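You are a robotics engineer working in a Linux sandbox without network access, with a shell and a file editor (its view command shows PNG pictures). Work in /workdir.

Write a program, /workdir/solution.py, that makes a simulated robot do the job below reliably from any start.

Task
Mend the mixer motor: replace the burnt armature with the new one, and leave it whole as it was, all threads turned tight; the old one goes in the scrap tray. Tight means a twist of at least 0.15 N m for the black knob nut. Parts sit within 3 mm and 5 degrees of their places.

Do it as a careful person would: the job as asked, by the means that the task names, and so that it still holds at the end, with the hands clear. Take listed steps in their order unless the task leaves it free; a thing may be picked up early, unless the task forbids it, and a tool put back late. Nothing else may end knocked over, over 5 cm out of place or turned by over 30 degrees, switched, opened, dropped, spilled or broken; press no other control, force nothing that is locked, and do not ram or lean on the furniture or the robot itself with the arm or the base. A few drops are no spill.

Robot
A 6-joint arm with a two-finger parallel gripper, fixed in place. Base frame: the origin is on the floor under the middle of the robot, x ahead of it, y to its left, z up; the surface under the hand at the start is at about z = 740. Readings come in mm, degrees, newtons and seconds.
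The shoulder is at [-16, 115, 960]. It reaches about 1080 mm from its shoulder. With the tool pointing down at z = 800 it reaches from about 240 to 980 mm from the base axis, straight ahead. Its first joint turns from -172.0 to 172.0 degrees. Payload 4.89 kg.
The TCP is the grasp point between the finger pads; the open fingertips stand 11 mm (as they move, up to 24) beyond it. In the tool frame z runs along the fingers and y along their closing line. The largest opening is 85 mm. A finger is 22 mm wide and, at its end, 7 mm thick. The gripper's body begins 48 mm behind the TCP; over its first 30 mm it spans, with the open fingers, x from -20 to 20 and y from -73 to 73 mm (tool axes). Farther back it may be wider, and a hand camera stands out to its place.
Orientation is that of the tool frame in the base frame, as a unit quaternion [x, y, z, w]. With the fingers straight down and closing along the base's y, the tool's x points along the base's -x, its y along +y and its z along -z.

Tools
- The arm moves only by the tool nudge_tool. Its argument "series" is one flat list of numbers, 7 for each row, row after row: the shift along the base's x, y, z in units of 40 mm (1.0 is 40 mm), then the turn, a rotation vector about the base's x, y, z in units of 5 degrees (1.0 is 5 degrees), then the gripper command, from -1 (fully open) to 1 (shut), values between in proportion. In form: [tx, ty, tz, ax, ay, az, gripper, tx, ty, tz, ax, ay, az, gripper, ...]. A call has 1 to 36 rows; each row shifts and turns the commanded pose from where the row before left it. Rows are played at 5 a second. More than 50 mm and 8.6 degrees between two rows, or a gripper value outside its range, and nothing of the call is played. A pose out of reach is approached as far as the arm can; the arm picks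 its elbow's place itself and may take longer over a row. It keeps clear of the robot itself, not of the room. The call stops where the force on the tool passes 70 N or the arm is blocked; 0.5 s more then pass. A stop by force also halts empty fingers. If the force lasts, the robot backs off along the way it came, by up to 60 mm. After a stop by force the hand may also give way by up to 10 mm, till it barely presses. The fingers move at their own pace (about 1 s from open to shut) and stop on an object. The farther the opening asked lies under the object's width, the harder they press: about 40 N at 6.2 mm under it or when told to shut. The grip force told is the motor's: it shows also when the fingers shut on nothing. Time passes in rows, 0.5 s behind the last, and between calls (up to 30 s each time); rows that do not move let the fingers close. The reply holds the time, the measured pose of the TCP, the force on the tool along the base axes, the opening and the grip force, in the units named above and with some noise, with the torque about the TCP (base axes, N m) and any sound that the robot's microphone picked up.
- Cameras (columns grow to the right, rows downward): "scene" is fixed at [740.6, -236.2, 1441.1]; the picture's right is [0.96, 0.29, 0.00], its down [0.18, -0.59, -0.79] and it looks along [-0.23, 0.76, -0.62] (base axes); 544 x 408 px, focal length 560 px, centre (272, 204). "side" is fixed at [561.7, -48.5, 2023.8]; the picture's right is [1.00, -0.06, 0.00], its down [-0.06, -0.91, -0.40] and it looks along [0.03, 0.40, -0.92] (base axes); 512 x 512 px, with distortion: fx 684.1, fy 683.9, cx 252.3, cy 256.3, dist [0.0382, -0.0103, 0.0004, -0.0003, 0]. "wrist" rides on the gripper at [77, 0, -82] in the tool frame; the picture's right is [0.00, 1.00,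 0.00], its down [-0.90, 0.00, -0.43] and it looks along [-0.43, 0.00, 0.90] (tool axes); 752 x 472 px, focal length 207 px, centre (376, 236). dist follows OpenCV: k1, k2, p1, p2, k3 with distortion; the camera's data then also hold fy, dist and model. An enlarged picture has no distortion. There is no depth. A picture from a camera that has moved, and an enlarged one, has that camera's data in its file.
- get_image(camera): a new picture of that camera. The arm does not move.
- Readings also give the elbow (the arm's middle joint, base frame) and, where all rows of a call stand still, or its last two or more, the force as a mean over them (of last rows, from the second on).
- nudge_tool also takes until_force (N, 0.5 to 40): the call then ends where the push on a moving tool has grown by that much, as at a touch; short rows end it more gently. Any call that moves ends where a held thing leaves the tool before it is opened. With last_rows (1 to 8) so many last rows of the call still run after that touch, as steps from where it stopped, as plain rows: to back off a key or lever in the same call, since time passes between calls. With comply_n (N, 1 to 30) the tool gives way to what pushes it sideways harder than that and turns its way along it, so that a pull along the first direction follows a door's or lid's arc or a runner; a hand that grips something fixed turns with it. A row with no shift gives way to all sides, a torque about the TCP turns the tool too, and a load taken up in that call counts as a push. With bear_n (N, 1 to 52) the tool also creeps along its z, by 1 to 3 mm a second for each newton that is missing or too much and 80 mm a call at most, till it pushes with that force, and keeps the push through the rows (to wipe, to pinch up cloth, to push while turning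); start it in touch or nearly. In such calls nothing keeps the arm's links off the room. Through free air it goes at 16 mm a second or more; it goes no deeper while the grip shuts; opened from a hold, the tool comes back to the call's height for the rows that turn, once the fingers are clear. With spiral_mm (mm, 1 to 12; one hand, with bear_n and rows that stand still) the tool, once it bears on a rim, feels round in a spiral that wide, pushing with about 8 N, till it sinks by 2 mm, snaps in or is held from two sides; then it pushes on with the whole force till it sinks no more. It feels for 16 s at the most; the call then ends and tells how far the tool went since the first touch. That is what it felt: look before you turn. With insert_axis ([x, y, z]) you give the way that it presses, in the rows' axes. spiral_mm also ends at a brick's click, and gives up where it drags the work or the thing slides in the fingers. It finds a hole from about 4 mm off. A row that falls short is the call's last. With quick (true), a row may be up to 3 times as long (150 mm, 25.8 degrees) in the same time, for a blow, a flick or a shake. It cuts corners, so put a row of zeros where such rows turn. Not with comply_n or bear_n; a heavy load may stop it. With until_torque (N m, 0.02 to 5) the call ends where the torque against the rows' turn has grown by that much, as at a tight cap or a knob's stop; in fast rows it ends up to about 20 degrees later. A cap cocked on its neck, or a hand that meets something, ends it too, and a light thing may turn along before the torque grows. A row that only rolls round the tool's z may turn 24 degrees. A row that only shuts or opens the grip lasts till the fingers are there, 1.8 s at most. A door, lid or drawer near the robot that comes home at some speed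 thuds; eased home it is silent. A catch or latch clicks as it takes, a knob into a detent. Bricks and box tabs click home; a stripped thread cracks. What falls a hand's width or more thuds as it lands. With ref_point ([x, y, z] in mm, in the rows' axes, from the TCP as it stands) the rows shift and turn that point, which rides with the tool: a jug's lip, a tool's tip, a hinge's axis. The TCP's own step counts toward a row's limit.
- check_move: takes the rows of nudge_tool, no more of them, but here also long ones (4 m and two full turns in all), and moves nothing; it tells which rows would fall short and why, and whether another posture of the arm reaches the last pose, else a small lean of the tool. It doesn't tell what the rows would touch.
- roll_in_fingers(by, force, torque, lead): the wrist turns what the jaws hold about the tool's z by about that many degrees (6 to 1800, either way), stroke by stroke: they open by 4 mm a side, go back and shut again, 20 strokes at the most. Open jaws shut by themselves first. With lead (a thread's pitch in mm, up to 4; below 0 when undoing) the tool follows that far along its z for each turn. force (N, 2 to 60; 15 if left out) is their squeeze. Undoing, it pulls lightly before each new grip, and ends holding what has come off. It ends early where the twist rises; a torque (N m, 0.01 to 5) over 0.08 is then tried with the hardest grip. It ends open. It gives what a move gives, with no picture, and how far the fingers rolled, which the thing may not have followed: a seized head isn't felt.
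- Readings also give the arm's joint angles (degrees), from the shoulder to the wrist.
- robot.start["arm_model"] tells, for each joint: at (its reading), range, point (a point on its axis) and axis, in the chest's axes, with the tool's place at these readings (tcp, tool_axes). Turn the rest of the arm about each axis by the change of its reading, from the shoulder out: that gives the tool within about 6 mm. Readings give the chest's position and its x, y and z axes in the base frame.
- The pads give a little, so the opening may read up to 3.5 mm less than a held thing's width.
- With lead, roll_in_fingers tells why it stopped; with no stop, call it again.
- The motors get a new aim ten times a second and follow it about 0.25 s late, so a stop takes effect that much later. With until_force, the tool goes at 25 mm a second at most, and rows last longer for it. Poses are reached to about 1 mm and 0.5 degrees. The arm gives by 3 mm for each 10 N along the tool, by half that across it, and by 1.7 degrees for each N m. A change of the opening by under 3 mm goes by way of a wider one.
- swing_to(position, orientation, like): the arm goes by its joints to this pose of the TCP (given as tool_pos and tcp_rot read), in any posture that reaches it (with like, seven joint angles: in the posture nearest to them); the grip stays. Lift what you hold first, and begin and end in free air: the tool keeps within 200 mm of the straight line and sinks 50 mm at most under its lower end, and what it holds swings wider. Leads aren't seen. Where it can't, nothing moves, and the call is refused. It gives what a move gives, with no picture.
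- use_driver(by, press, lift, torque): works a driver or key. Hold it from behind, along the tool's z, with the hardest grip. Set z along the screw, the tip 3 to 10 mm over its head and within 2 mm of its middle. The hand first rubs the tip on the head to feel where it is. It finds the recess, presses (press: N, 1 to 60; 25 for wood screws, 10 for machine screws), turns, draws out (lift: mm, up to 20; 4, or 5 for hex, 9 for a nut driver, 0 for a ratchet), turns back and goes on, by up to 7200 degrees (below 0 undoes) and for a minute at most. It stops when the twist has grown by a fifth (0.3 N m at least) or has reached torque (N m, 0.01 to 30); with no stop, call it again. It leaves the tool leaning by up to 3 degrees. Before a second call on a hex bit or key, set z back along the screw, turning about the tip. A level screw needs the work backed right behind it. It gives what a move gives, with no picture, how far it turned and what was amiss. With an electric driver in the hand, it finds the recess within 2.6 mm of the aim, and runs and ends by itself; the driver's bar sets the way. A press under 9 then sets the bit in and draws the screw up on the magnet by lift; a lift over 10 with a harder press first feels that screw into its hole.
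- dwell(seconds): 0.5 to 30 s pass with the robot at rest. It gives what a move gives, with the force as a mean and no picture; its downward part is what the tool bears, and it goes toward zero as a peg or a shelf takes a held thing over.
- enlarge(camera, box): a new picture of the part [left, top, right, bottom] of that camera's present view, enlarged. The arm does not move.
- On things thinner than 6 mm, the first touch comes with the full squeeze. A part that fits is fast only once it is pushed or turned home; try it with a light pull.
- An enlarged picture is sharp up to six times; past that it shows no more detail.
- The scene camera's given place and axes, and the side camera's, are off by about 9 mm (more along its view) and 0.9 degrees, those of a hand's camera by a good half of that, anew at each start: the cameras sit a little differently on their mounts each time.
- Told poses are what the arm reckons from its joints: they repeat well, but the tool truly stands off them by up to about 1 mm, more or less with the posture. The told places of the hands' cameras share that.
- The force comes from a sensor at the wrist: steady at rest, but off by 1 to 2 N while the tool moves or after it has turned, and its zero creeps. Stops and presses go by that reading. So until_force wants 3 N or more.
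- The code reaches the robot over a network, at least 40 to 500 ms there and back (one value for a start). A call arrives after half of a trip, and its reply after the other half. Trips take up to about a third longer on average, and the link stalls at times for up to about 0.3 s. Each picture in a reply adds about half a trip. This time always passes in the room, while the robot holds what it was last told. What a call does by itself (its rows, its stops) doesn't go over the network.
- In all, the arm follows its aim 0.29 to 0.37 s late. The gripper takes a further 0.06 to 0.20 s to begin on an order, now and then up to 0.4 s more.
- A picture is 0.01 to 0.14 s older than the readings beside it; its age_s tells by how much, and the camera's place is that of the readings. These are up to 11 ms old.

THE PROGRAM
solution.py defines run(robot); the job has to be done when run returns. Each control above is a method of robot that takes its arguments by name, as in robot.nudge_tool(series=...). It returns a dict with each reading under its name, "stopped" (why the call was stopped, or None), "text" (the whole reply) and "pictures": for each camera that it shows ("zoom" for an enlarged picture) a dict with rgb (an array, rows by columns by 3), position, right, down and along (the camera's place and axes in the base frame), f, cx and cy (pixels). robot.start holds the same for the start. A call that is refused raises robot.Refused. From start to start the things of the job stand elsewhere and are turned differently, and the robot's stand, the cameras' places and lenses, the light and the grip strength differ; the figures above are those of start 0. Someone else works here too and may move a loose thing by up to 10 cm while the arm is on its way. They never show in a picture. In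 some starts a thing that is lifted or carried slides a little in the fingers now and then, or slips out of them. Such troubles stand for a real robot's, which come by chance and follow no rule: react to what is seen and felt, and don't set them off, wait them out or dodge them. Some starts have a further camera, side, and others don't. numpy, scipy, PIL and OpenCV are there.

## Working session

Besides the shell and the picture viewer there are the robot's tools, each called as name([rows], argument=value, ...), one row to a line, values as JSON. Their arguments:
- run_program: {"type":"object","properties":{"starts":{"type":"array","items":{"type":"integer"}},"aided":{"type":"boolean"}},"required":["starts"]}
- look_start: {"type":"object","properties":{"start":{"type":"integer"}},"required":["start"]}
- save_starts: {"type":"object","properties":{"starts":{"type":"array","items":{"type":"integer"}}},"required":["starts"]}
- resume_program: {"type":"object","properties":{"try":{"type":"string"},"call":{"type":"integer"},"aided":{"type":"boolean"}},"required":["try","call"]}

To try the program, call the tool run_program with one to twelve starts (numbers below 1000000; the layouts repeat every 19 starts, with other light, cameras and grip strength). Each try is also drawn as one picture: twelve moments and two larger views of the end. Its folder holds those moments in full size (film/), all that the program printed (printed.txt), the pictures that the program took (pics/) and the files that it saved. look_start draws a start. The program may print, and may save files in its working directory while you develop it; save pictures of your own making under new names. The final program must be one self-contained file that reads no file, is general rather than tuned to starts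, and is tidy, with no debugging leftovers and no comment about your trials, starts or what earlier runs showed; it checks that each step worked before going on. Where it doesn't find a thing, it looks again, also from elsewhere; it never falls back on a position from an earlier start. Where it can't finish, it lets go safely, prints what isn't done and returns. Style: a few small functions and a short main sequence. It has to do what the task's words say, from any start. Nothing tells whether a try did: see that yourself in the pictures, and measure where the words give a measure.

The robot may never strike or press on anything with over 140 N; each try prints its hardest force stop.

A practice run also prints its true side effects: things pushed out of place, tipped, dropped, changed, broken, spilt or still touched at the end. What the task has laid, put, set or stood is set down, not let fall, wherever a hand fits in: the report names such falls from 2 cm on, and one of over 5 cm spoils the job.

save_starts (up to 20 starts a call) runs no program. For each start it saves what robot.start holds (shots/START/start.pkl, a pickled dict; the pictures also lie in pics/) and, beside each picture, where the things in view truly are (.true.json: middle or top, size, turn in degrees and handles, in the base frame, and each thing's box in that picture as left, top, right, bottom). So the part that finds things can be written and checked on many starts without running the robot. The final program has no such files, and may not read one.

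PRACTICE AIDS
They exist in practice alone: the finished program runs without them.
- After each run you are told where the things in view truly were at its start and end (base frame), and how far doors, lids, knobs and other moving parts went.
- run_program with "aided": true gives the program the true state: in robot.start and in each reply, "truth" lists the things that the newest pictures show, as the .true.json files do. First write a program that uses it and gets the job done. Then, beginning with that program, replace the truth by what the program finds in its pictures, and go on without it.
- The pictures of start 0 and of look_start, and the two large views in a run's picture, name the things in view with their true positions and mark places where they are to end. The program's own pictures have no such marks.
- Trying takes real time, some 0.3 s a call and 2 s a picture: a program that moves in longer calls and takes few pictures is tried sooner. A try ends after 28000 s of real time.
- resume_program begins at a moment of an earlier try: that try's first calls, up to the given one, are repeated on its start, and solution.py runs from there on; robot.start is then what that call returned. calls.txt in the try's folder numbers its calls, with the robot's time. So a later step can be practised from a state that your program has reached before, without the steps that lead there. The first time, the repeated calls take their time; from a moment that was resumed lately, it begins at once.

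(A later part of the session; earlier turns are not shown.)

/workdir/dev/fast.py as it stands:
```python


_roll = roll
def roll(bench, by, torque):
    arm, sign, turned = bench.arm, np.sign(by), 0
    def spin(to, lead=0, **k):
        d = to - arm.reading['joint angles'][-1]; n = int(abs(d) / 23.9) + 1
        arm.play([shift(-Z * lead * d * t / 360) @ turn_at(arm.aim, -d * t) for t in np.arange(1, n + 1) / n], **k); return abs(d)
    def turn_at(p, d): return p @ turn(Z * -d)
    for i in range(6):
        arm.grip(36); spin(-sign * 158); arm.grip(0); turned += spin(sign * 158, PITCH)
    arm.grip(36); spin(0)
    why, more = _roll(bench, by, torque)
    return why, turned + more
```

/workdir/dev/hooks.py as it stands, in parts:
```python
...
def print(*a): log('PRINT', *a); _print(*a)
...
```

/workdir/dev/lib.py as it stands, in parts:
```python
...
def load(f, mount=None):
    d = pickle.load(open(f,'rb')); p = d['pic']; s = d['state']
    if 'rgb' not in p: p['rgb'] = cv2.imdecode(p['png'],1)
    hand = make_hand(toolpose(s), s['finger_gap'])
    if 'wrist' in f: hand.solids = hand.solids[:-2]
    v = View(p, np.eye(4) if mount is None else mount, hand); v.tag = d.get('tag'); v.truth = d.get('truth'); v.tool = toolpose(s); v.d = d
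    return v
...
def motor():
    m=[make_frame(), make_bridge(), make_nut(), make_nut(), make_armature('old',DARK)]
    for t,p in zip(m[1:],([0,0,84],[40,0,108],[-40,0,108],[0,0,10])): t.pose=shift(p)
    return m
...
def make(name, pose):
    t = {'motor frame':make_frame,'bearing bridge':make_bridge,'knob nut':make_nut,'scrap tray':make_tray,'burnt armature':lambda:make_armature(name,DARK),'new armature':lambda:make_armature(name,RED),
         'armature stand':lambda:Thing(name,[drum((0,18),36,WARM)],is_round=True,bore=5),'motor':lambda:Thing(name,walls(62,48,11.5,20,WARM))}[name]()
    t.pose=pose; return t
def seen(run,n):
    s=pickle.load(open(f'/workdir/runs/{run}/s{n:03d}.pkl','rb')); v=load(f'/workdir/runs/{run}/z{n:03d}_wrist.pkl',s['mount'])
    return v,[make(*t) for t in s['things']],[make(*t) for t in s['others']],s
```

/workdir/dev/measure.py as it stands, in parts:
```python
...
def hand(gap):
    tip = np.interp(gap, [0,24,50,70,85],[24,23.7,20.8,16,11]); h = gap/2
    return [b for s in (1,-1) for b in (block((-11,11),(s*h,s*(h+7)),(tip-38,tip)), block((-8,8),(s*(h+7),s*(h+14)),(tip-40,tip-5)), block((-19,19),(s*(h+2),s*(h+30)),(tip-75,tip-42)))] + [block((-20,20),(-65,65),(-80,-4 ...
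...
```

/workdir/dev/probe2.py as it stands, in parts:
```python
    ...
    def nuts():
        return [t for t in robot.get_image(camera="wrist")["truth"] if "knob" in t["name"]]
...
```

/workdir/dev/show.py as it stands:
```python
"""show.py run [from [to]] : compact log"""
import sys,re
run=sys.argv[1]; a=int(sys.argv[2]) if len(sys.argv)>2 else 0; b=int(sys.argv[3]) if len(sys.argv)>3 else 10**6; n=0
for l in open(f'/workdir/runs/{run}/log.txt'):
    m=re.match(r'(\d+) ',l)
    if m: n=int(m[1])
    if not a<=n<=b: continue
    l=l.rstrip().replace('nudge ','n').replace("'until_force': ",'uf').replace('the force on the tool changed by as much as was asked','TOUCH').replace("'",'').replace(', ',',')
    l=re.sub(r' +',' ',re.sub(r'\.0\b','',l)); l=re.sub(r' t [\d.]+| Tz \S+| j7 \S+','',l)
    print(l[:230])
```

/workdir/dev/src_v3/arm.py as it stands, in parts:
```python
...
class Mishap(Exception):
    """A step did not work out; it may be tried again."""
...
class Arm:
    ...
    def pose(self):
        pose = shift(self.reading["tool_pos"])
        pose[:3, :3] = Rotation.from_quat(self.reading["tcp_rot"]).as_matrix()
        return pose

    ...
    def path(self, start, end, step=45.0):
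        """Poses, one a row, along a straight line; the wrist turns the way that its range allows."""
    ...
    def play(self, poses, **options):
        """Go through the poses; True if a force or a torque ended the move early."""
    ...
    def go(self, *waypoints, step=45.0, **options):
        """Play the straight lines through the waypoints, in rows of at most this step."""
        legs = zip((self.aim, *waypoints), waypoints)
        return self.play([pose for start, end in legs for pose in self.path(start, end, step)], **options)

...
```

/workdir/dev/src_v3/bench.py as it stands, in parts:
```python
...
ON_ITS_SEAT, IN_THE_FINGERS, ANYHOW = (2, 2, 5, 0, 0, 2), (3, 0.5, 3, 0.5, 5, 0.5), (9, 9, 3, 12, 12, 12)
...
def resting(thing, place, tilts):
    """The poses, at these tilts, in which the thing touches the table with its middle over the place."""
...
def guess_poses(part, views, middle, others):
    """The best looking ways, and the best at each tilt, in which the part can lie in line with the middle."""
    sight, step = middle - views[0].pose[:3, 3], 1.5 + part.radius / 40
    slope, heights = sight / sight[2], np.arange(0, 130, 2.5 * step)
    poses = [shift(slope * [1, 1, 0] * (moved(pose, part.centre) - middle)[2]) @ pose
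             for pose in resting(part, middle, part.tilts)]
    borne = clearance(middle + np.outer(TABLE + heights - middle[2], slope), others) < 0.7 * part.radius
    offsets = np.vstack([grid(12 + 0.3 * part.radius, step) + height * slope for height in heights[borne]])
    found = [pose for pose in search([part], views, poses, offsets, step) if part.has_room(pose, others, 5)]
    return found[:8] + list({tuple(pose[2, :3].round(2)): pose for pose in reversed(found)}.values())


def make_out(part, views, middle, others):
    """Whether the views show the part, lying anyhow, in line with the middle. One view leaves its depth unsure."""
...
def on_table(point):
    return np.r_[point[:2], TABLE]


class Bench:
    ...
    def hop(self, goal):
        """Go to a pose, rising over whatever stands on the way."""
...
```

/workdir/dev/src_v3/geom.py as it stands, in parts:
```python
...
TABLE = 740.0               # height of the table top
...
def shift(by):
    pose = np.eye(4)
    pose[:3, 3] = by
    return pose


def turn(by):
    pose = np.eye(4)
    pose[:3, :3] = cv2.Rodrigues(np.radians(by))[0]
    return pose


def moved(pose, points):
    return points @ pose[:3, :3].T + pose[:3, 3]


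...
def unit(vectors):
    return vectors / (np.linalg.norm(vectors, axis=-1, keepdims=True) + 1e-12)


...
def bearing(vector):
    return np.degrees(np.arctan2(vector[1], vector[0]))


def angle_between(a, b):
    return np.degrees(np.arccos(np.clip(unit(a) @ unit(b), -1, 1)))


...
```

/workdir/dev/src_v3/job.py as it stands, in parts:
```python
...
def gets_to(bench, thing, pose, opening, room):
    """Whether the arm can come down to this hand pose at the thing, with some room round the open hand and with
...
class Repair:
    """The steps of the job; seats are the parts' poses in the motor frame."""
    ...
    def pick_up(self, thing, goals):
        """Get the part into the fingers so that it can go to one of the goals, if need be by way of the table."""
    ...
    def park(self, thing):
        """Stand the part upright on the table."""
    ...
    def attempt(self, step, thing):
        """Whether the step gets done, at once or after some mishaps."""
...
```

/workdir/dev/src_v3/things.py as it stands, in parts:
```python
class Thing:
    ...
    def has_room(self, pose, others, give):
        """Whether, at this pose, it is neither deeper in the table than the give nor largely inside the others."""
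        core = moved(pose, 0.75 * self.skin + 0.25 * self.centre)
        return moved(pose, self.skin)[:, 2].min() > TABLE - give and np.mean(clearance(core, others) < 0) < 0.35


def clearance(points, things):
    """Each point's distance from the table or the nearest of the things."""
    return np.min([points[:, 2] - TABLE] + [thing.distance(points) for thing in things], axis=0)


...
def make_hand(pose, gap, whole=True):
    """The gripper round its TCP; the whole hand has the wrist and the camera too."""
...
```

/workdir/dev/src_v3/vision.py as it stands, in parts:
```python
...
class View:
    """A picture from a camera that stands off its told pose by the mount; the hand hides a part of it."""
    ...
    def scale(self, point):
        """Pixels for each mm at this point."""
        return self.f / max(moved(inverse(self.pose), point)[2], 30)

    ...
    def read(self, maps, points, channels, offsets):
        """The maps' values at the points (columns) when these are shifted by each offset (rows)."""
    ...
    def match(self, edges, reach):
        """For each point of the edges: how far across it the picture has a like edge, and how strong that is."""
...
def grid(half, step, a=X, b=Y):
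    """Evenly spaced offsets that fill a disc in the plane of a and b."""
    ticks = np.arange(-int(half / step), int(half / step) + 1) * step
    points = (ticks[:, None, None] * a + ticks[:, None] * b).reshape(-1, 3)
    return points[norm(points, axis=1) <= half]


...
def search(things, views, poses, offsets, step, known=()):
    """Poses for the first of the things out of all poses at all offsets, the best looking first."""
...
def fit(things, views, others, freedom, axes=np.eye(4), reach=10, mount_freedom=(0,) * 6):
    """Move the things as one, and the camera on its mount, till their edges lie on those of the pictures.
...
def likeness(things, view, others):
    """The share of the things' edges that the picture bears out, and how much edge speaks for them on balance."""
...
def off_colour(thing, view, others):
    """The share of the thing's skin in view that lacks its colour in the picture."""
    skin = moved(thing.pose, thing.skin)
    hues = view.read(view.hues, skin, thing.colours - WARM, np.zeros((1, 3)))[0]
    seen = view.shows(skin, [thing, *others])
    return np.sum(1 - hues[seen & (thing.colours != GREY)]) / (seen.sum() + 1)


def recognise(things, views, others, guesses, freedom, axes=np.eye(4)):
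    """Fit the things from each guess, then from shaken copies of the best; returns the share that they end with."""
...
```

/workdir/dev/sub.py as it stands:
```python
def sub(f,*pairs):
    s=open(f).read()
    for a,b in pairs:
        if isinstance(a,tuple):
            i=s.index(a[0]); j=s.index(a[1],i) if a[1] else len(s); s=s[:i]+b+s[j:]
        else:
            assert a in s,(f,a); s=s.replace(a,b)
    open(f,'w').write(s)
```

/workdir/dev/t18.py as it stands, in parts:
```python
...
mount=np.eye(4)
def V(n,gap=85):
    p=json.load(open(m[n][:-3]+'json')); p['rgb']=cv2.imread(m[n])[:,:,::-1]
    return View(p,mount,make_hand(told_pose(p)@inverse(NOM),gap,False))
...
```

```bash
cat /tmp/bash_jobs.1000/66116acd06d7/stdout | cut -c1-140; grep -c ' T[0-9]' /tmp/t15_old.txt
```

```text
218
**17/0:[274] new a -- | 1 l0.53 c0.18 lie1 16s
**17/18:[142, 144] knob  -- | 1 l0.98 c0.00 lie1 | 1 l0.88 c0.19 lie1 11s
**17/9:[64] knob  -- | 1 l0.57 c0.26 lie1 4s
**18/1:[229, 231] new a T90 | 1 l0.81 c0.14 lie1 e3.2 dt-0 | 0 l0.57 c0.21 lie1 e2.3 dt0 25s
**18/11:[563] knob  -- | 1 l0.70 c0.43 lie1 3s
**18/11:[892] knob  -- | 1 l0.64 c0.44 lie1 3s
**18/11:[998] knob  -- | 1 l0.73 c0.41 lie1 3s
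**18/11:[1585] knob  -- | 1 l0.55 c0.15 lie1 3s
**18/11:[1593] knob  -- | 1 l0.54 c0.43 lie0 3s
**18/11:[1632] knob  -- | 1 l0.63 c0.00 lie1 3s
**18/11:[1840] knob  -- | 1 l0.57 c0.01 lie1 3s
**18/3:[67] knob  -- | 1 l0.67 c0.27 lie1 3s
**18/3:[69] knob  -- | 1 l0.56 c0.37 lie1 3s
**18/3:[128] knob  -- | 1 l0.55 c0.35 lie1 3s
**18/3:[150] knob  -- | 1 l0.64 c0.45 lie1 2s
**18/3:[162] knob  -- | 1 l0.72 c0.40 lie1 2s
**18/3:[182] knob  -- | 1 l0.54 c0.06 lie1 2s
**18/3:[194] knob  -- | 1 l0.50 c0.16 lie0 2s
**18/3:[282] knob  -- | 1 l0.56 c0.31 lie1 3s
**18/3:[358] knob  -- | 1 l0.57 c0.43 lie1 2s
**18/3:[434] knob  -- | 1 l0.57 c0.24 lie1 2s
**18/3:[653] knob  -- | 1 l0.54 c0.41 lie1 2s
**18/3:[654] knob  -- | 1 l0.54 c0.37 lie1 2s
**18/3:[1173] knob  -- | 1 l0.58 c0.00 lie1 3s
**18/3:[1312] knob  -- | 1 l0.57 c0.41 lie1 2s
**18/5:[201] beari -- | 1 l0.63 c0.00 lie1 6s
**18/5:[278, 280] knob  -- | 1 l0.59 c0.25 lie0 | 1 l0.91 c0.03 lie1 7s
647
  16/25:[104, 106] knob  T0 | 1 l0.96 c0.01 lie1 e5.6 dt3 | 1 l0.90 c0.07 lie1 e0.7 dt0 9s
  17/0:[65, 67] knob  T0 | 1 l0.96 c0.09 lie1 e7.3 dt3 | 1 l0.94 c0.09 lie1 e0.7 dt3 15s
  17/0:[142, 144] knob  T180 | 1 l0.91 c0.00 lie1 e0.9 dt-1 | 1 l0.92 c0.01 lie1 e0.5 dt-0 15s
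  17/0:[436, 438] knob  T0 | 1 l0.98 c0.03 lie1 e4.9 dt2 | 1 l0.93 c0.13 lie1 e1.0 dt2 11s
  17/18:[70, 72] knob  T90 | 1 l0.86 c0.01 lie1 e1.3 dt-1 | 1 l0.84 c0.06 lie1 e0.8 dt-1 12s
  17/2:[373, 375] knob  T90 | 1 l0.94 c0.00 lie1 e0.5 dt0 | 1 l0.89 c0.01 lie1 e0.1 dt0 10s
  17/7:[121, 123] knob  T90 | 1 l0.90 c0.06 lie1 e1.0 dt-4 | 1 l0.86 c0.06 lie1 e1.0 dt-2 11s
  17/9:[66, 68] knob  T180 | 1 l0.94 c0.01 lie1 e2.2 dt-2 | 1 l0.86 c0.00 lie1 e0.3 dt-1 9s
  17/9:[89, 91] knob  T90 | 1 l0.88 c0.03 lie1 e9.8 dt-2 | 1 l0.77 c0.16 lie1 e0.9 dt0 9s
  17/9:[158, 160] knob  T0 | 1 l0.98 c0.00 lie1 e1.0 dt3 | 1 l0.97 c0.01 lie1 e1.0 dt3 15s
  18/1:[68, 70] knob  T0 | 1 l0.88 c0.01 lie1 e1.0 dt2 | 1 l0.86 c0.02 lie1 e1.5 dt1 9s
  18/11:[312, 314] knob  T0 | 1 l0.95 c0.00 lie1 e2.3 dt4 | 1 l0.85 c0.13 lie1 e1.9 dt3 11s
  18/14:[62, 64] knob  T90 | 1 l0.88 c0.00 lie1 e4.4 dt1 | 1 l0.87 c0.02 lie1 e0.8 dt-1 8s
  18/14:[372, 374] knob  T53 | 1 l0.90 c0.00 lie1 e0.9 dt-2 | 1 l0.89 c0.00 lie1 e0.5 dt-2 8s
  18/14:[440, 442] knob  T90 | 1 l0.66 c0.04 lie0 e6.2 dt-2 | 1 l0.89 c0.06 lie1 e0.7 dt-1 7s
  18/14:[458, 460] knob  T90 | 1 l0.61 c0.08 lie1 e6.0 dt-34 | 1 l0.93 c0.03 lie1 e0.9 dt-2 7s
  18/5:[101, 103] knob  T59 | 1 l0.91 c0.01 lie1 e4.2 dt-0 | 1 l0.88 c0.00 lie1 e0.9 dt-0 7s
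  18/5:[164, 166] knob  T90 | 1 l0.65 c0.23 lie1 e5.0 dt-39 | 1 l0.88 c0.04 lie1 e0.8 dt1 7s
  18/5:[307, 309] knob  T0 | 1 l0.97 c0.03 lie1 e1.0 dt4 | 1 l0.89 c0.09 lie1 e0.5 dt3 7s
  18/7:[106] knob  T180 | 1 l0.84 c0.04 lie1 e7.6 dt-2 2s
  18/7:[117, 119] knob  T180 | 1 l0.88 c0.00 lie1 e1.3 dt-1 | 1 l0.86 c0.02 lie1 e1.0 dt-1 7s
  18/7:[371, 373] knob  T180 | 1 l0.76 c0.08 lie0 e3.3 dt-2 | 1 l0.77 c0.06 lie1 e0.9 dt-2 8s
71
```

```bash
cd /workdir && cat > dev/t19.py <<'EOF'
"""collect two-view cases (true and false) into one pickle"""
__name__='x'; exec(open('/workdir/dev/t18.py').read()); import re
cases=[]; keys=set()
def pack(v): return dict(png=cv2.imencode('.png',v.rgb.astype(np.uint8))[1],f=v.f,c=v.centre+.5,told=v.told,mount=v.mount.copy(),hand=v.hand.pose,gap=getattr(v,'d',{'state':{'finger_gap':85}})['state']['finger_gap'])
for (a,b),c in (((60,62),0),((75,77),0),((113,115),0),((132,134),1),((136,138),1),((148,150),1),((155,157),1)):
    c=np.array([(529.7,499,752),(500.5,493.2,752)][c])
    cases.append(dict(id=f'26/69:{a}',views=[pack(V(a)),pack(V(b))],mid=c+[2,-2,0],name='knob nut',others=[(t.name,t.pose) for t in others],true=[dict(centre=c,tilt=90)]))
for run in sorted(glob.glob('/workdir/runs/0*')):
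    r=run.split('/')[-1]
    if r[:3]<'016' or not os.path.exists(run+'/log.txt'): continue
    ns=[]
    for l in open(run+'/log.txt'):
        if mm:=re.match(r'\s+SEE (\d+) ',l): ns.append(int(mm[1]))
        elif mm:=re.match(r'\s+CONFIRM (\w+) \[(.*?)\]',l):
            if len(ns)>1 and ns[-1]-ns[-2]==2:
                ns=ns[-2:]; v,th,ot,s=seen(r,ns[0]); mid=np.array(mm[2].split(),float); t=th[0]; key=(r,t.name,*np.round(mid/15))
                if t.holds and key not in keys and v.truth is not None:
                    keys.add(key); w=seen(r,ns[1])[0]
                    tr=[q for q in (v.truth or [])+(w.truth or []) if t.name in q['name'] and all(norm(x.middle-q['centre'])>8 for x in ot if x.name==t.name)]
                    sight=unit(mid-v.pose[:3,3]); tr=[q for q in tr if norm(np.cross(q['centre']-mid,sight))<24+.3*t.radius]
                    cases.append(dict(id=f'{r[1:3]}/{r[9:]}:{ns[0]}',views=[pack(v),pack(w)],mid=mid,name=t.name,others=[(x.name,x.pose) for x in ot],true=tr[:1]))
            ns=[]
        elif 'PRINT' in l or 'STEP' in l: ns=[]
pickle.dump(cases,open('/workdir/dev/cases.pkl','wb'))
import collections; print(collections.Counter((c['name'],bool(c['true'])) for c in cases))
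EOF
cat > dev/t20.py <<'EOF'
"""t20.py [name-filter] [T]: replay the two-view cases"""
exec(open('/workdir/dev/lib.py').read()); cv2.setNumThreads(1)
cases=pickle.load(open('/workdir/dev/cases.pkl','rb'))
def unpack(p):
    T=p['told']; return View(dict(rgb=cv2.imdecode(p['png'],1),f=p['f'],cx=p['c'][0],cy=p['c'][1],position=T[:3,3],right=T[:3,0],down=T[:3,1],along=T[:3,2]),p['mount'].copy(),make_hand(p['hand'],p['gap'],False))
def setup(c): return make(c['name'],np.eye(4)),[unpack(p) for p in c['views']],[make(*o) for o in c['others']]
def one(i):
    c=cases[i]; t0=time.time(); t,views,ot=setup(c); mid,tr,o=c['mid'],c['true'],''
    for k in (1,2):
        ok=bool(make_out(t,views[:k],mid,ot)); mid=t.middle; o+=' | %d l%.2f c%.2f'%(ok,min(likeness([t],w,ot)[0] for w in views[:k]),max(off_colour(t,w,ot) for w in views[:k]))
        if tr: e=norm(t.middle-tr[0]['centre']); dt=angle_between(Z,t.pose[:3,2])-tr[0]['tilt']; o+=' e%.1f dt%.0f'%(e,dt)
        if not ok: break
    bad=ok!=bool(tr) or ok and (e>2.5 or abs(dt)>7)
    return f"{'**' if bad else '  '}{c['id']} {t.name[:5]} {'T%d'%tr[0]['tilt'] if tr else '--'}{o} {time.time()-t0:.0f}s"
if __name__=='__main__':
    from multiprocessing import Pool; import re
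    a=sys.argv[1:]+['','']
    with Pool(2) as p:
        for l in p.imap(one,[i for i,c in enumerate(cases) if re.search(a[0],c['id']+' '+c['name']) and (c['true'] or not a[1])]): print(l,flush=True)
EOF
export OMP_NUM_THREADS=1 OPENBLAS_NUM_THREADS=1; python dev/t19.py; timeout 500 python dev/t20.py knob > /tmp/k_old.txt; grep -v -- '-- | 0' /tmp/k_old.txt | grep -v '^  .* T[0-9]' | cut -c1-120 | head -30; grep 26/69 /tmp/k_old.txt; wc -l /tmp/k_old.txt
```

```text
cal 0.9003021480255439 [538.83 595.44 740.  ] [-1.11  4.09 -3.61]
Counter({('knob nut', False): 175, ('knob nut', True): 30, ('burnt armature', True): 22, ('bearing bridge', True): 15, ('new armature', True): 11, ('bearing bridge', False): 2, ('new armature', False): 1})
0 /tmp/k_old.txtmultiprocessing.pool.RemoteTraceback: 
"""
Traceback (most recent call last):
  File "/workdir/dev/t20.py", line 8, in one
    c=cases[i]; t0=time.time(); t,views,ot=setup(c); mid,tr,o=c['mid'],c['true'],''
                                           ~~~~~^^^
  File "/workdir/dev/t20.py", line 6, in setup
    def setup(c): return make(c['name'],np.eye(4)),[unpack(p) for p in c['views']],[make(*o) for o in c['others']]
                                                                                    ~~~~^^^^
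  File "<string>", line 35, in make
KeyError: 'old'
"""

The above exception was the direct cause of the following exception:

Traceback (most recent call last):
  File "/workdir/dev/t20.py", line 19, in <module>
    for l in p.imap(one,[i for i,c in enumerate(cases) if re.search(a[0],c['id']+' '+c['name']) and (c['true'] or not a[1])]): print(l,flush=True)
             ~~~~~~^^^^^^^^^^^^^^^^^^^^^^^^^^^^^^^^^^^^^^^^^^^^^^^^^^^^^^^^^^^^^^^^^^^^^^^^^^^^^^^^^^^^^^^^^^^^^^^^^^^^^^^^^^
KeyError: 'old'
```

```bash
cd /workdir && sed -i "s/make_armature('old',DARK)/make_armature('burnt armature',DARK)/" dev/lib.py && export OMP_NUM_THREADS=1 OPENBLAS_NUM_THREADS=1; python dev/t19.py; cat > /tmp/a.py <<'EOF'
__name__='x'; exec(open('/workdir/dev/t20.py').read())
# rank of the true orientation among the rough orientations, and what a fit from there gives
for c in cases:
    if c['name']!='knob nut' or not c['true'] or not 40<c['true'][0]['tilt']<130: continue
    part,views,others=setup(c); tr=c['true'][0]
    g=[shift(o)@shift(Z*(tr['centre'][2]-moved(p,part.centre)[2]))@p for p in resting(part,np.array(tr['centre'],float),[tr['tilt']*X]) for o in grid(2,2)]
    r=recognise([part],views,others,g,(5,5,3,3,3,12)); T=part.pose; o='%s %.2f'%(c['id'],r)
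    for k in (1,2):
        middle=c['mid']; V=views[:k]
        sight, step = middle - V[0].pose[:3, 3], 1.5 + part.radius / 40
        slope, heights = sight / sight[2], np.arange(0, 130, 2.5 * step)
        poses = [shift(slope * [1, 1, 0] * (moved(pose, part.centre) - middle)[2]) @ pose for pose in resting(part, middle, part.tilts)]
        borne = clearance(middle + np.outer(TABLE + heights - middle[2], slope), others) < 0.7 * part.radius
        offsets = np.vstack([grid(12 + 0.3 * part.radius, step) + height * slope for height in heights[borne]])
        found = [pose for pose in search([part], V, poses, offsets, step) if part.has_room(pose, others, 5)]
        d={}
        for p in found: d.setdefault(tuple(p[:3,:3].round().ravel()),p)
        L=list(d.values()); t0=time.time(); res=[]
        for p in L:
            part.pose=p; fit([part],V,others,ANYHOW,V[0].pose,reach=max(4,2*V[0].scale(part.middle)))
            res.append((sum(likeness([part],w,others)[1] for w in V),angle_between(T[:3,2],part.pose[:3,2])))
        good=[i for i,(b,a) in enumerate(res) if a<12]
        o+=' | n%d good%s best good %.1f wrong %.1f %.1fs'%(len(L),good[:4],max([res[i][0] for i in good],default=0),max(b for b,a in res if a>40),time.time()-t0)
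    print(o,flush=True)
EOF
python /tmp/a.py
```

```text
cal 0.9003021480255439 [538.83 595.44 740.  ] [-1.11  4.09 -3.61]
Counter({('knob nut', False): 175, ('knob nut', True): 30, ('burnt armature', True): 22, ('bearing bridge', True): 15, ('new armature', True): 11, ('bearing bridge', False): 2, ('new armature', False): 1})
26/69:60 0.86 | n47 good[11] best good 14.8 wrong 10.4 1.3s | n47 good[7] best good 33.0 wrong 15.5 2.5s
26/69:75 0.90 | n47 good[8] best good 14.9 wrong 7.6 1.3s | n47 good[7] best good 33.2 wrong 14.4 2.6s
26/69:113 0.87 | n47 good[0] best good 22.5 wrong 12.4 1.3s | n47 good[2] best good 38.5 wrong 16.3 2.6s
26/69:132 0.83 | n47 good[21] best good 16.5 wrong 9.2 1.4s | n47 good[19] best good 33.8 wrong 15.1 2.7s
26/69:136 0.84 | n47 good[] best good 0.0 wrong 8.1 1.4s | n47 good[11] best good 29.8 wrong 13.3 2.6s
26/69:148 0.86 | n47 good[14] best good 17.7 wrong 7.4 1.3s | n47 good[8] best good 30.4 wrong 14.1 2.5s
26/69:155 0.88 | n47 good[20] best good 17.6 wrong 8.8 1.3s | n47 good[10] best good 33.5 wrong 12.1 2.6s
17/18:70 0.85 | n47 good[0, 31] best good 16.7 wrong 8.2 1.7s | n47 good[0] best good 32.9 wrong 12.1 3.3s
17/2:373 0.89 | n47 good[5] best good 20.1 wrong 7.2 1.6s | n47 good[1] best good 39.7 wrong 15.3 3.2s
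17/7:121 0.87 | n47 good[7, 31] best good 16.4 wrong 8.9 1.6s | n47 good[16, 32] best good 30.8 wrong 14.0 3.3s
17/9:89 0.86 | n47 good[2, 42] best good 13.9 wrong 5.5 1.6s | n47 good[0] best good 32.1 wrong 13.8 3.2s
18/14:62 0.91 | n47 good[0] best good 17.7 wrong 5.9 1.7s | n47 good[0] best good 35.6 wrong 9.1 3.4s
18/14:372 0.89 | n47 good[0, 23, 31] best good 20.3 wrong 8.3 1.6s | n47 good[0, 21, 32] best good 39.0 wrong 11.6 3.2s
18/14:440 0.88 | n47 good[5] best good 16.2 wrong 8.6 1.7s | n47 good[4] best good 31.9 wrong 8.8 3.3s
18/14:458 0.93 | n47 good[] best good 0.0 wrong 3.0 1.6s | n47 good[9] best good 6.7 wrong 3.2 3.2s
18/5:101 0.87 | n47 good[0, 12, 42] best good 19.8 wrong 6.7 1.6s | n47 good[0, 1, 29] best good 39.4 wrong 11.9 3.2s
18/5:164 0.90 | n47 good[10] best good 10.3 wrong 5.9 1.6s | n47 good[0, 22] best good 35.1 wrong 9.5 3.2s
18/5:278 0.90 | n47 good[] best good 0.0 wrong -3.2 1.6s | n47 good[] best good 0.0 wrong -7.4 3.1s
```

```bash
cd /workdir && python - <<'EOF'
exec(open('dev/sub.py').read())
sub('src/bench.py',
 ('''    """The best looking ways, and the best at each tilt, in which the part can lie in line with the middle."""''',
  '''    """Ways in which the part can lie in line with the middle: the best few, and the best at each tilt and rough yaw."""'''),
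 ('''    return found[:8] + list({tuple(pose[2, :3].round(2)): pose for pose in reversed(found)}.values())''',
  '''    kinds = {(*pose[2, :3].round(2), *pose[:2, :3].round().flat): pose for pose in reversed(found)}
    return found[:8] + list(kinds.values())'''))
EOF
export OMP_NUM_THREADS=1 OPENBLAS_NUM_THREADS=1; timeout 570 python dev/t20.py knob T | cut -c1-120
```

```text
  26/69:60 knob  T90 | 1 l0.90 c0.02 e8.9 dt-0 | 1 l0.87 c0.03 e0.4 dt-2 15s
  26/69:75 knob  T90 | 1 l0.92 c0.02 e3.5 dt-1 | 1 l0.89 c0.06 e0.1 dt-1 15s
  26/69:113 knob  T90 | 1 l0.93 c0.00 e1.1 dt-1 | 1 l0.85 c0.08 e0.7 dt-2 16s
  26/69:132 knob  T90 | 1 l0.88 c0.02 e2.4 dt-4 | 1 l0.85 c0.05 e1.3 dt-2 16s
  26/69:136 knob  T90 | 1 l0.85 c0.04 e5.0 dt-2 | 1 l0.84 c0.03 e0.3 dt-2 16s
  26/69:148 knob  T90 | 1 l0.86 c0.07 e8.5 dt-2 | 1 l0.83 c0.04 e0.2 dt-2 16s
  26/69:155 knob  T90 | 1 l0.88 c0.06 e8.6 dt-0 | 1 l0.89 c0.04 e0.4 dt-2 17s
  16/25:104 knob  T0 | 1 l0.96 c0.01 e5.6 dt3 | 1 l0.90 c0.07 e0.7 dt0 18s
  17/0:65 knob  T0 | 1 l0.96 c0.09 e7.3 dt3 | 1 l0.94 c0.09 e0.7 dt3 18s
  17/0:142 knob  T180 | 1 l0.91 c0.00 e0.9 dt-1 | 1 l0.92 c0.01 e0.5 dt-0 18s
  17/0:436 knob  T0 | 1 l0.98 c0.03 e4.9 dt2 | 1 l0.93 c0.13 e1.0 dt2 17s
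  17/18:70 knob  T90 | 1 l0.86 c0.01 e1.3 dt-1 | 1 l0.84 c0.06 e0.8 dt-1 17s
  17/18:142 knob  T0 | 1 l0.98 c0.00 e6.4 dt2 | 1 l0.89 c0.29 e1.0 dt3 18s
  17/2:373 knob  T90 | 1 l0.94 c0.00 e0.5 dt0 | 1 l0.89 c0.01 e0.1 dt0 17s
  17/7:121 knob  T90 | 1 l0.90 c0.06 e1.0 dt-4 | 1 l0.86 c0.06 e1.0 dt-2 17s
  17/9:66 knob  T180 | 1 l0.94 c0.01 e2.2 dt-2 | 1 l0.86 c0.00 e0.3 dt-1 18s
  17/9:89 knob  T90 | 1 l0.88 c0.03 e9.8 dt-2 | 1 l0.77 c0.16 e0.9 dt0 16s
  17/9:158 knob  T0 | 1 l0.98 c0.00 e1.0 dt3 | 1 l0.97 c0.01 e1.0 dt3 20s
  18/1:68 knob  T0 | 1 l0.88 c0.01 e1.0 dt2 | 1 l0.86 c0.02 e1.5 dt1 15s
  18/11:312 knob  T0 | 1 l0.95 c0.00 e2.3 dt4 | 1 l0.85 c0.13 e1.9 dt3 17s
  18/14:62 knob  T90 | 1 l0.88 c0.00 e4.4 dt1 | 1 l0.87 c0.02 e0.8 dt-1 17s
  18/14:372 knob  T53 | 1 l0.89 c0.00 e2.9 dt-2 | 1 l0.88 c0.00 e0.5 dt-2 18s
  18/14:440 knob  T90 | 1 l0.88 c0.01 e7.8 dt-1 | 1 l0.90 c0.05 e0.7 dt-1 16s
  18/14:458 knob  T90 | 1 l0.92 c0.03 e3.5 dt-2 | 1 l0.93 c0.03 e0.9 dt-2 18s
  18/5:101 knob  T59 | 1 l0.91 c0.01 e4.2 dt-0 | 1 l0.88 c0.01 e0.9 dt0 16s
  18/5:164 knob  T90 | 1 l0.91 c0.03 e0.8 dt1 | 1 l0.91 c0.06 e0.8 dt1 17s
  18/5:278 knob  T90 | 1 l0.59 c0.25 e7.8 dt-10 | 1 l0.91 c0.03 e0.6 dt-1 16s
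  18/5:307 knob  T0 | 1 l0.97 c0.03 e1.0 dt4 | 1 l0.89 c0.09 e0.5 dt3 17s
  18/7:117 knob  T180 | 1 l0.88 c0.00 e1.3 dt-1 | 1 l0.86 c0.02 e1.0 dt-1 16s
  18/7:371 knob  T180 | 1 l0.76 c0.08 e3.3 dt-2 | 1 l0.77 c0.06 e0.9 dt-2 17s
```

```bash
cd /workdir && export OMP_NUM_THREADS=1 OPENBLAS_NUM_THREADS=1; python dev/t20.py > /tmp/k_new.txt; grep '^\*\*' /tmp/k_new.txt | cut -c1-120; grep -v knob /tmp/k_new.txt | awk '{print $2, $NF}' | sort | uniq -c | awk '{printf "%s %s x%s; ", $2,$3,$1}'; wc -l /tmp/k_new.txt
```

```text
Still running in the background as job /tmp/bash_jobs.1000/5faa7f43b05d (pid 9325).
```

```bash
cd /workdir && cat > dev/drops.py <<'EOF'


# practice only: drop one nut again and again, to exercise finding it and standing it up
def run(robot):
    SPY.append(Spy(robot)); job = Repair(SPY[0]); bench = job.bench; arm = bench.arm; nut = job.nuts[0]
    rng = np.random.default_rng(int(bench.camera['rgb'].sum()))
    job.attempt(job.survey, job.frame)
    for i in range(5):
        todo = [1]
        def drop_then_park(thing):
            if todo:
                job.pick_up(thing, resting(thing, job.frame.middle - 130 * unit(on_table(job.frame.middle) - on_table(arm.base)), [0 * X]))
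                a = bearing(arm.base - job.frame.middle) + rng.uniform(-110, 110)
                spot = on_table(job.frame.middle) + moved(turn(Z * a), X * rng.uniform(75, 130)) + Z * rng.uniform(60, 150)
                bench.hop(shift(spot + 150 * Z - moved(arm.aim @ bench.in_hand, thing.centre)) @ arm.aim)
                if gets_to(bench, thing, shift(-150 * Z) @ arm.aim, 60, 5): arm.go(shift(-150 * Z) @ arm.aim)
                else: arm.go(shift((TABLE + 150 - spot[2] - 150) * Z) @ arm.aim)
                todo.pop(); arm.opening = 40; way = unit(on_table(spot) - on_table(job.frame.middle)) * rng.uniform(0, 6)
                arm.play([shift(way * k) @ arm.aim for k in (1, 2, 3, 4)]); raise Mishap('practice drop')
            job.park(thing)
        if not job.attempt(drop_then_park, nut): print('GAVE UP'); break
    job.attempt(job.withdraw, job.frame)
EOF
cat build.sh dev/ev.sh; wc -l /tmp/k_new.txt; grep '^\*\*' /tmp/k_new.txt
```

```text
#!/bin/bash
cd /workdir; cat src/{geom,things,arm,vision,bench,job}.py "$@" > solution.py; python -m pyflakes solution.py 2>/dev/null; python -c "import solution"; wc -l solution.py
#!/bin/bash
# ev.sh RUN pattern before after
python /workdir/dev/show.py $1 | grep -v " pic " | grep -m${5:-1} -B$3 -A$4 "$2" | cut -c1-${W:-170}
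96 /tmp/k_new.txt
**18/1:229 new a T90 | 1 l0.81 c0.14 e3.2 dt-0 | 0 l0.57 c0.21 e2.3 dt0 55s
```

```bash
cat /tmp/bash_jobs.1000/5faa7f43b05d/stdout; echo; grep -- ' -- ' /tmp/k_new.txt | awk -F'|' 'NF==3{print $3}' | awk '{print $2}' | sort -r | head -12 | tr '\n' ' '; grep -- ' -- ' /tmp/k_new.txt | awk -F'|' 'NF==3' | wc -l
```

```text
**18/1:229 new a T90 | 1 l0.81 c0.14 e3.2 dt-0 | 0 l0.57 c0.21 e2.3 dt0 55s
beari 13s x1; beari 37s x1; beari 38s x1; beari 39s x2; beari 40s x5; beari 41s x2; beari 42s x2; beari 46s x1; beari 48s x1; beari 51s x1; burnt 47s x1; burnt 48s x1; burnt 49s x6; burnt 50s x4; burnt 51s x1; burnt 52s x1; burnt 54s x1; burnt 55s x2; burnt 56s x1; burnt 58s x3; burnt 60s x1; new 18s x1; new 46s x1; new 47s x1; new 48s x2; new 50s x2; new 51s x1; new 54s x1; new 55s x1; new 56s x1; new 64s x1; 256 /tmp/k_new.txt

l0.76 l0.76 l0.73 l0.71 l0.66 l0.64 l0.62 l0.60 l0.58 l0.58 l0.56 l0.56 120
```

```bash
cd /workdir && ./build.sh dev/spy.py dev/hooks.py dev/fast.py dev/drops.py; df -h /workdir | tail -1
```

```text
1307 solution.py
/dev/vda        252G  8.3G   73G  11% /
```

run_program(starts=[69,76,77,78,79,80], aided=true)

```text
start 69: the program ran to its end; ended at 698 s after 272 calls; force stops 0; side effects: none; picture: runs/027_start69/film.png
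truly, at the start (base frame, mm): new armature middle [730.0, 695.0, 803.0], turned -62.0 degrees; bearing bridge middle [539.0, 595.0, 837.0], turned -45.0 degrees; black knob nut middle [511.0, 624.0, 858.0], turned -45.0 degrees; black knob nut middle [567.0, 567.0, 858.0], turned -45.0 degrees; burnt armature middle [539.0, 595.0, 807.0], turned -45.0 degrees; mixer scrap top [479.0, 763.0, 744.0], turned -68.0 degrees
truly, at the end (base frame, mm): new armature middle [730.0, 695.0, 803.0], turned -62.0 degrees; bearing bridge middle [539.0, 595.0, 837.0], turned -45.0 degrees; black knob nut middle [510.0, 624.0, 858.0], turned -45.0 degrees; black knob nut middle [458.0, 493.0, 750.0], turned -30.0 degrees; burnt armature middle [539.0, 595.0, 807.0], turned -45.0 degrees; mixer scrap top [479.0, 763.0, 744.0], turned -68.0 degrees; mixer motor frame middle [539.0, 595.0, 802.0], turned -45.0 degrees; scrap tray middle [479.0, 763.0, 755.0], turned -68.0 degrees; armature stand middle [730.0, 695.0, 749.0], turned -62.0 degrees; canopy middle [383.0, 885.0, 774.0], turned -45.0 degrees; lock nut middle [298.0, 815.0, 747.0], turned -45.0 degrees
Trouble in 'drop_then_park the knob nut': practice drop
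Trouble in 'drop_then_park the knob nut': practice drop
Trouble in 'drop_then_park the knob nut': practice drop
Trouble in 'drop_then_park the knob nut': the knob nut has slipped out
Trouble in 'drop_then_park the knob nut': practice drop
Trouble in 'drop_then_park the knob nut': practice drop

start 76: the program ran to its end; ended at 908 s after 351 calls; force stops 0; side effects: none; picture: runs/027_start76/film.png
truly, at the start (base frame, mm): new armature middle [781.0, 332.0, 803.0], turned -63.0 degrees; bearing bridge middle [574.0, 348.0, 837.0], turned -45.0 degrees; black knob nut middle [546.0, 376.0, 858.0], turned -45.0 degrees; black knob nut middle [602.0, 320.0, 858.0], turned -45.0 degrees; burnt armature middle [574.0, 348.0, 807.0], turned -45.0 degrees; mixer scrap top [617.0, 518.0, 744.0], turned 121.0 degrees; mixer motor frame middle [574.0, 348.0, 802.0], turned -45.0 degrees
truly, at the end (base frame, mm): new armature middle [781.0, 332.0, 803.0], turned -63.0 degrees; bearing bridge middle [574.0, 348.0, 837.0], turned -45.0 degrees; black knob nut middle [546.0, 376.0, 858.0], turned -45.0 degrees; black knob nut middle [465.0, 275.0, 750.0], turned 67.0 degrees; burnt armature middle [574.0, 348.0, 807.0], turned -45.0 degrees; mixer scrap top [617.0, 518.0, 744.0], turned 121.0 degrees; mixer motor frame middle [574.0, 348.0, 802.0], turned -45.0 degrees; scrap tray middle [617.0, 518.0, 755.0], turned 121.0 degrees; armature stand middle [781.0, 332.0, 749.0], turned -63.0 degrees; canopy middle [419.0, 638.0, 774.0], turned -45.0 degrees; lock nut middle [334.0, 567.0, 747.0], turned -45.0 degrees
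Trouble in 'drop_then_park the knob nut': practice drop
Trouble in 'drop_then_park the knob nut': the knob nut is no longer where it was
Trouble in 'drop_then_park the knob nut': practice drop
Trouble in 'drop_then_park the knob nut': practice drop
Trouble in 'drop_then_park the knob nut': practice drop
Trouble in 'drop_then_park the knob nut': practice drop

start 77: the program ran to its end; ended at 2119 s after 433 calls; force stops 0; side effects: mixer nut on the floor; picture: runs/027_start77/film.png
truly, at the start (base frame, mm): new armature middle [646.0, 436.0, 803.0], turned -42.0 degrees; bearing bridge middle [468.0, 454.0, 837.0], turned -45.0 degrees; black knob nut middle [440.0, 482.0, 858.0], turned -45.0 degrees; black knob nut middle [496.0, 426.0, 858.0], turned -45.0 degrees; burnt armature middle [468.0, 454.0, 807.0], turned -45.0 degrees; mixer scrap top [491.0, 644.0, 744.0], turned 44.0 degrees
truly, at the end (base frame, mm): new armature middle [646.0, 436.0, 803.0], turned -42.0 degrees; bearing bridge middle [468.0, 454.0, 837.0], turned -45.0 degrees; black knob nut middle [440.0, 482.0, 858.0], turned -45.0 degrees; black knob nut middle [806.0, 31.0, 12.0], turned 0.0 degrees; burnt armature middle [468.0, 454.0, 807.0], turned -45.0 degrees; mixer scrap top [491.0, 644.0, 744.0], turned 44.0 degrees; mixer motor frame middle [468.0, 454.0, 802.0], turned -45.0 degrees; armature stand middle [646.0, 436.0, 749.0], turned -42.0 degrees; scrap tray middle [491.0, 644.0, 755.0], turned 44.0 degrees; canopy middle [312.0, 744.0, 774.0], turned -45.0 degrees; lock nut middle [227.0, 673.0, 747.0], turned -45.0 degrees
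Trouble in 'drop_then_park the knob nut': practice drop
Trouble in 'drop_then_park the knob nut': practice drop
Trouble in 'drop_then_park the knob nut': practice drop
Trouble in 'drop_then_park the knob nut': the knob nut is not to be seen
Trouble in 'drop_then_park the knob nut': the knob nut is not to be seen
GAVE UP

start 78: the program ran to its end; ended at 686 s after 206 calls; force stops 0; side effects: none; picture: runs/027_start78/film.png
truly, at the start (base frame, mm): new armature middle [726.0, 390.0, 803.0], turned -70.0 degrees; bearing bridge middle [503.0, 419.0, 837.0], turned -45.0 degrees; black knob nut middle [475.0, 447.0, 858.0], turned -45.0 degrees; black knob nut middle [532.0, 390.0, 858.0], turned -45.0 degrees; burnt armature middle [503.0, 419.0, 807.0], turned -45.0 degrees; mixer scrap top [524.0, 599.0, 744.0], turned 56.0 degrees; mixer motor frame middle [503.0, 419.0, 802.0], turned -45.0 degrees; lock nut middle [263.0, 638.0, 747.0], turned -45.0 degrees; thumb nut middle [222.0, 679.0, 752.0], turned -45.0 degrees; canopy middle [348.0, 709.0, 774.0], turned -45.0 degrees
truly, at the end (base frame, mm): new armature middle [726.0, 390.0, 803.0], turned -70.0 degrees; bearing bridge middle [503.0, 419.0, 837.0], turned -45.0 degrees; black knob nut middle [475.0, 447.0, 858.0], turned -45.0 degrees; black knob nut middle [407.0, 329.0, 750.0], turned -30.0 degrees; burnt armature middle [503.0, 419.0, 807.0], turned -45.0 degrees; mixer scrap top [524.0, 599.0, 744.0], turned 56.0 degrees; mixer motor frame middle [503.0, 419.0, 802.0], turned -45.0 degrees; scrap tray middle [524.0, 599.0, 755.0], turned 56.0 degrees; armature stand middle [726.0, 390.0, 749.0], turned -70.0 degrees; canopy middle [348.0, 709.0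, 774.0], turned -45.0 degrees; lock nut middle [263.0, 638.0, 747.0], turned -45.0 degrees; leaflet middle [744.0, 663.0, 873.0], turned -43.0 degrees
Trouble in 'drop_then_park the knob nut': practice drop
Trouble in 'drop_then_park the knob nut': practice drop
Trouble in 'drop_then_park the knob nut': practice drop
Trouble in 'drop_then_park the knob nut': practice drop
Trouble in 'drop_then_park the knob nut': practice drop

start 79: the program ran to its end; ended at 1109 s after 338 calls; force stops 0; side effects: none; picture: runs/027_start79/film.png
truly, at the start (base frame, mm): new armature middle [785.0, 433.0, 803.0], turned -49.0 degrees; bearing bridge middle [539.0, 383.0, 837.0], turned -45.0 degrees; black knob nut middle [510.0, 412.0, 858.0], turned -45.0 degrees; black knob nut middle [567.0, 355.0, 858.0], turned -45.0 degrees; burnt armature middle [539.0, 383.0, 807.0], turned -45.0 degrees; mixer scrap top [667.0, 515.0, 744.0], turned 133.0 degrees
truly, at the end (base frame, mm): new armature middle [785.0, 433.0, 803.0], turned -49.0 degrees; bearing bridge middle [539.0, 383.0, 837.0], turned -45.0 degrees; black knob nut middle [510.0, 412.0, 858.0], turned -45.0 degrees; black knob nut middle [438.0, 303.0, 750.0], turned -115.0 degrees; burnt armature middle [539.0, 383.0, 807.0], turned -45.0 degrees; mixer scrap top [667.0, 515.0, 744.0], turned 133.0 degrees; mixer motor frame middle [539.0, 383.0, 802.0], turned -45.0 degrees; scrap tray middle [667.0, 515.0, 755.0], turned 133.0 degrees; armature stand middle [785.0, 433.0, 749.0], turned -49.0 degrees; canopy middle [383.0, 673.0, 774.0], turned -45.0 degrees; lock nut middle [298.0, 603.0, 747.0], turned -45.0 degrees
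Trouble in 'drop_then_park the knob nut': practice drop
Trouble in 'drop_then_park the knob nut': practice drop
Trouble in 'drop_then_park the knob nut': practice drop
Trouble in 'drop_then_park the knob nut': practice drop
Trouble in 'drop_then_park the knob nut': the hand can't get at the knob nut
Trouble in 'drop_then_park the knob nut': practice drop

start 80: the program ran to its end; ended at 638 s after 249 calls; force stops 0; side effects: none; picture: runs/027_start80/film.png
truly, at the start (base frame, mm): new armature middle [669.0, 377.0, 803.0], turned -77.0 degrees; bearing bridge middle [468.0, 383.0, 837.0], turned -45.0 degrees; black knob nut middle [440.0, 412.0, 858.0], turned -45.0 degrees; black knob nut middle [496.0, 355.0, 858.0], turned -45.0 degrees; burnt armature middle [468.0, 383.0, 807.0], turned -45.0 degrees; mixer scrap top [498.0, 594.0, 744.0], turned -15.0 degrees
truly, at the end (base frame, mm): new armature middle [669.0, 377.0, 803.0], turned -77.0 degrees; bearing bridge middle [468.0, 383.0, 837.0], turned -45.0 degrees; black knob nut middle [440.0, 411.0, 858.0], turned -45.0 degrees; black knob nut middle [372.0, 295.0, 750.0], turned 85.0 degrees; burnt armature middle [468.0, 383.0, 807.0], turned -45.0 degrees; mixer scrap top [498.0, 594.0, 744.0], turned -15.0 degrees; mixer motor frame middle [468.0, 383.0, 802.0], turned -45.0 degrees; armature stand middle [669.0, 377.0, 749.0], turned -77.0 degrees; scrap tray middle [498.0, 594.0, 755.0], turned -15.0 degrees; canopy middle [313.0, 673.0, 774.0], turned -45.0 degrees; lock nut middle [228.0, 602.0, 747.0], turned -45.0 degrees
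Trouble in 'drop_then_park the knob nut': practice drop
Trouble in 'drop_then_park the knob nut': practice drop
Trouble in 'drop_then_park the knob nut': practice drop
Trouble in 'drop_then_park the knob nut': practice drop
Trouble in 'drop_then_park the knob nut': practice drop
```

```bash
cd /workdir && ./build.sh && for s in 69 76 77 78 79 80; do echo == $s; grep -E 'CONFIRM|PRINT' runs/027_start$s/log.txt | awk '/CONFIRM False/{n++; next} {if(n) printf "(%d no) ", n; n=0; print}' | sed -e "s/PRINT Trouble in 'drop_then_park the knob nut'://" -e 's/ \+/ /g' | tail -n +4 | grep -v 'practice drop' | cut -c1-140; done
```

```text
1214 solution.py
== 69
(1 no) CONFIRM True [620. 529. 750.] [619. 528. 751.] tilt 3.1 err [-0.3 -0.4 0.6] t0
(2 no) CONFIRM True [781. 537. 755.] [782. 538. 753.] tilt 90.1 err [ 0.2 -0.3 0.6] t90
 CONFIRM True [724. 694. 749.] [730. 695. 749.] tilt 0.0 err [ 0.4 0.1 -0. ] t0
(1 no) CONFIRM True [490. 534. 750.] [488. 534. 750.] tilt 178.9 err [-0.2 -0.2 0.3] t180
 the knob nut has slipped out
 CONFIRM True [418. 493. 777.] [414. 489. 751.] tilt 90.9 err [ 0.3 0.4 -0.7] t90
(1 no) CONFIRM True [651. 517. 750.] [650. 517. 750.] tilt 178.7 err [-0. 0.3 0.5] t180
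(1 no) CONFIRM True [641. 527. 750.] [638. 531. 751.] tilt 88.7 err [ 0.3 0.5 -1.4] t90
== 76
(14 no) CONFIRM True [258. 504. 750.] [260. 506. 751.] tilt 178.6 err [-0. 0.3 0.7] t180
 the knob nut is no longer where it was
(1 no) CONFIRM True [400. 264. 754.] [400. 264. 753.] tilt 89.2 err [ 0.9 -0.2 1.5] t90
(1 no) CONFIRM True [480. 295. 750.] [481. 296. 752.] tilt 178.7 err [ 0.6 -1. 1.8] t180
(1 no) CONFIRM True [422. 486. 750.] [420. 485. 752.] tilt 179.6 err [ 0.3 -0.9 1.6] t180
(1 no) CONFIRM True [465. 275. 752.] [466. 303. 751.] tilt 178.8 err [ 0.4 -0.1 0.8] t180
(1 no) CONFIRM True [617. 232. 754.] [618. 237. 752.] tilt 88.3 err [0.2 0.1 0.5] t90
== 77
(1 no) CONFIRM True [547. 428. 750.] [547. 428. 751.] tilt 179.7 err [-1. 0.5 1.4] t180
 CONFIRM True [639. 438. 749.] [644. 437. 749.] tilt 0.0 err [-1.8 1.1 0. ] t0
(1 no) CONFIRM True [377. 425. 750.] [375. 423. 751.] tilt 1.7 err [-1.6 0.6 0.9] t0
(88 no) the knob nut is not to be seen
(88 no) the knob nut is not to be seen
PRINT GAVE UP
== 78
(1 no) CONFIRM True [341. 482. 754.] [345. 488. 751.] tilt 57.9 err [-0.3 0.5 0. ] t58
(1 no) CONFIRM True [540. 346. 780.] [546. 352. 750.] tilt 3.2 err [-1.7 0.1 -0.5] t0
 CONFIRM True [723. 385. 749.] [725. 391. 749.] tilt 0.0 err [-1. 1.1 -0. ] t0
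(1 no) CONFIRM True [506. 295. 750.] [504. 296. 750.] tilt 2.8 err [-1.3 0.4 0.1] t0
 CONFIRM True [477. 325. 817.] [476. 330. 750.] tilt 2.6 err [-1.6 -0.3 0.1] t0
(12 no) CONFIRM True [210. 312. 755.] [213. 313. 752.] tilt 90.0 err [-0.9 0.2 0.2] t90
== 79
(1 no) CONFIRM True [588. 272. 750.] [587. 271. 750.] tilt 4.8 err [ 0.7 -0.3 0.1] t0
(1 no) CONFIRM True [427. 371. 754.] [430. 372. 752.] tilt 90.2 err [1. 0. 0.1] t90
(1 no) CONFIRM True [657. 388. 754.] [654. 383. 752.] tilt 90.4 err [0.3 0.3 0.3] t90
 CONFIRM True [659. 512. 755.] [667. 515. 755.] tilt 0.0 err [-0.1 0. -0. ] t0
 CONFIRM True [778. 432. 749.] [785. 434. 749.] tilt 0.0 err [ 0.2 0.6 -0. ] t0
(8 no) CONFIRM True [564. 319. 815.] [540. 349. 753.] tilt 88.5 err [ 29.9 -62.9 -104.5] t0
 the hand can't get at the knob nut
(23 no) CONFIRM True [393. 551. 740.] [366. 552. 752.] tilt 179.4 err [ 0.8 -0.7 2.1] t180
(1 no) CONFIRM True [484. 471. 750.] [484. 471. 753.] tilt 89.9 err [0.2 0.3 0.7] t90
== 80
(1 no) CONFIRM True [335. 366. 754.] [332. 371. 752.] tilt 58.2 err [ 1.1 -0.6 0.7] t57
(1 no) CONFIRM True [375. 294. 750.] [398. 297. 753.] tilt 89.9 err [ 1. -0.1 0.6] t90
(1 no) CONFIRM True [369. 398. 750.] [368. 397. 752.] tilt 178.7 err [ 0.8 -0.6 1.7] t180
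(1 no) CONFIRM True [318. 398. 750.] [319. 400. 752.] tilt 59.9 err [ 1.5 -1. 1. ] t59
(1 no) CONFIRM True [255. 459. 750.] [254. 458. 752.] tilt 59.9 err [ 1.1 -1.1 1.4] t59
```

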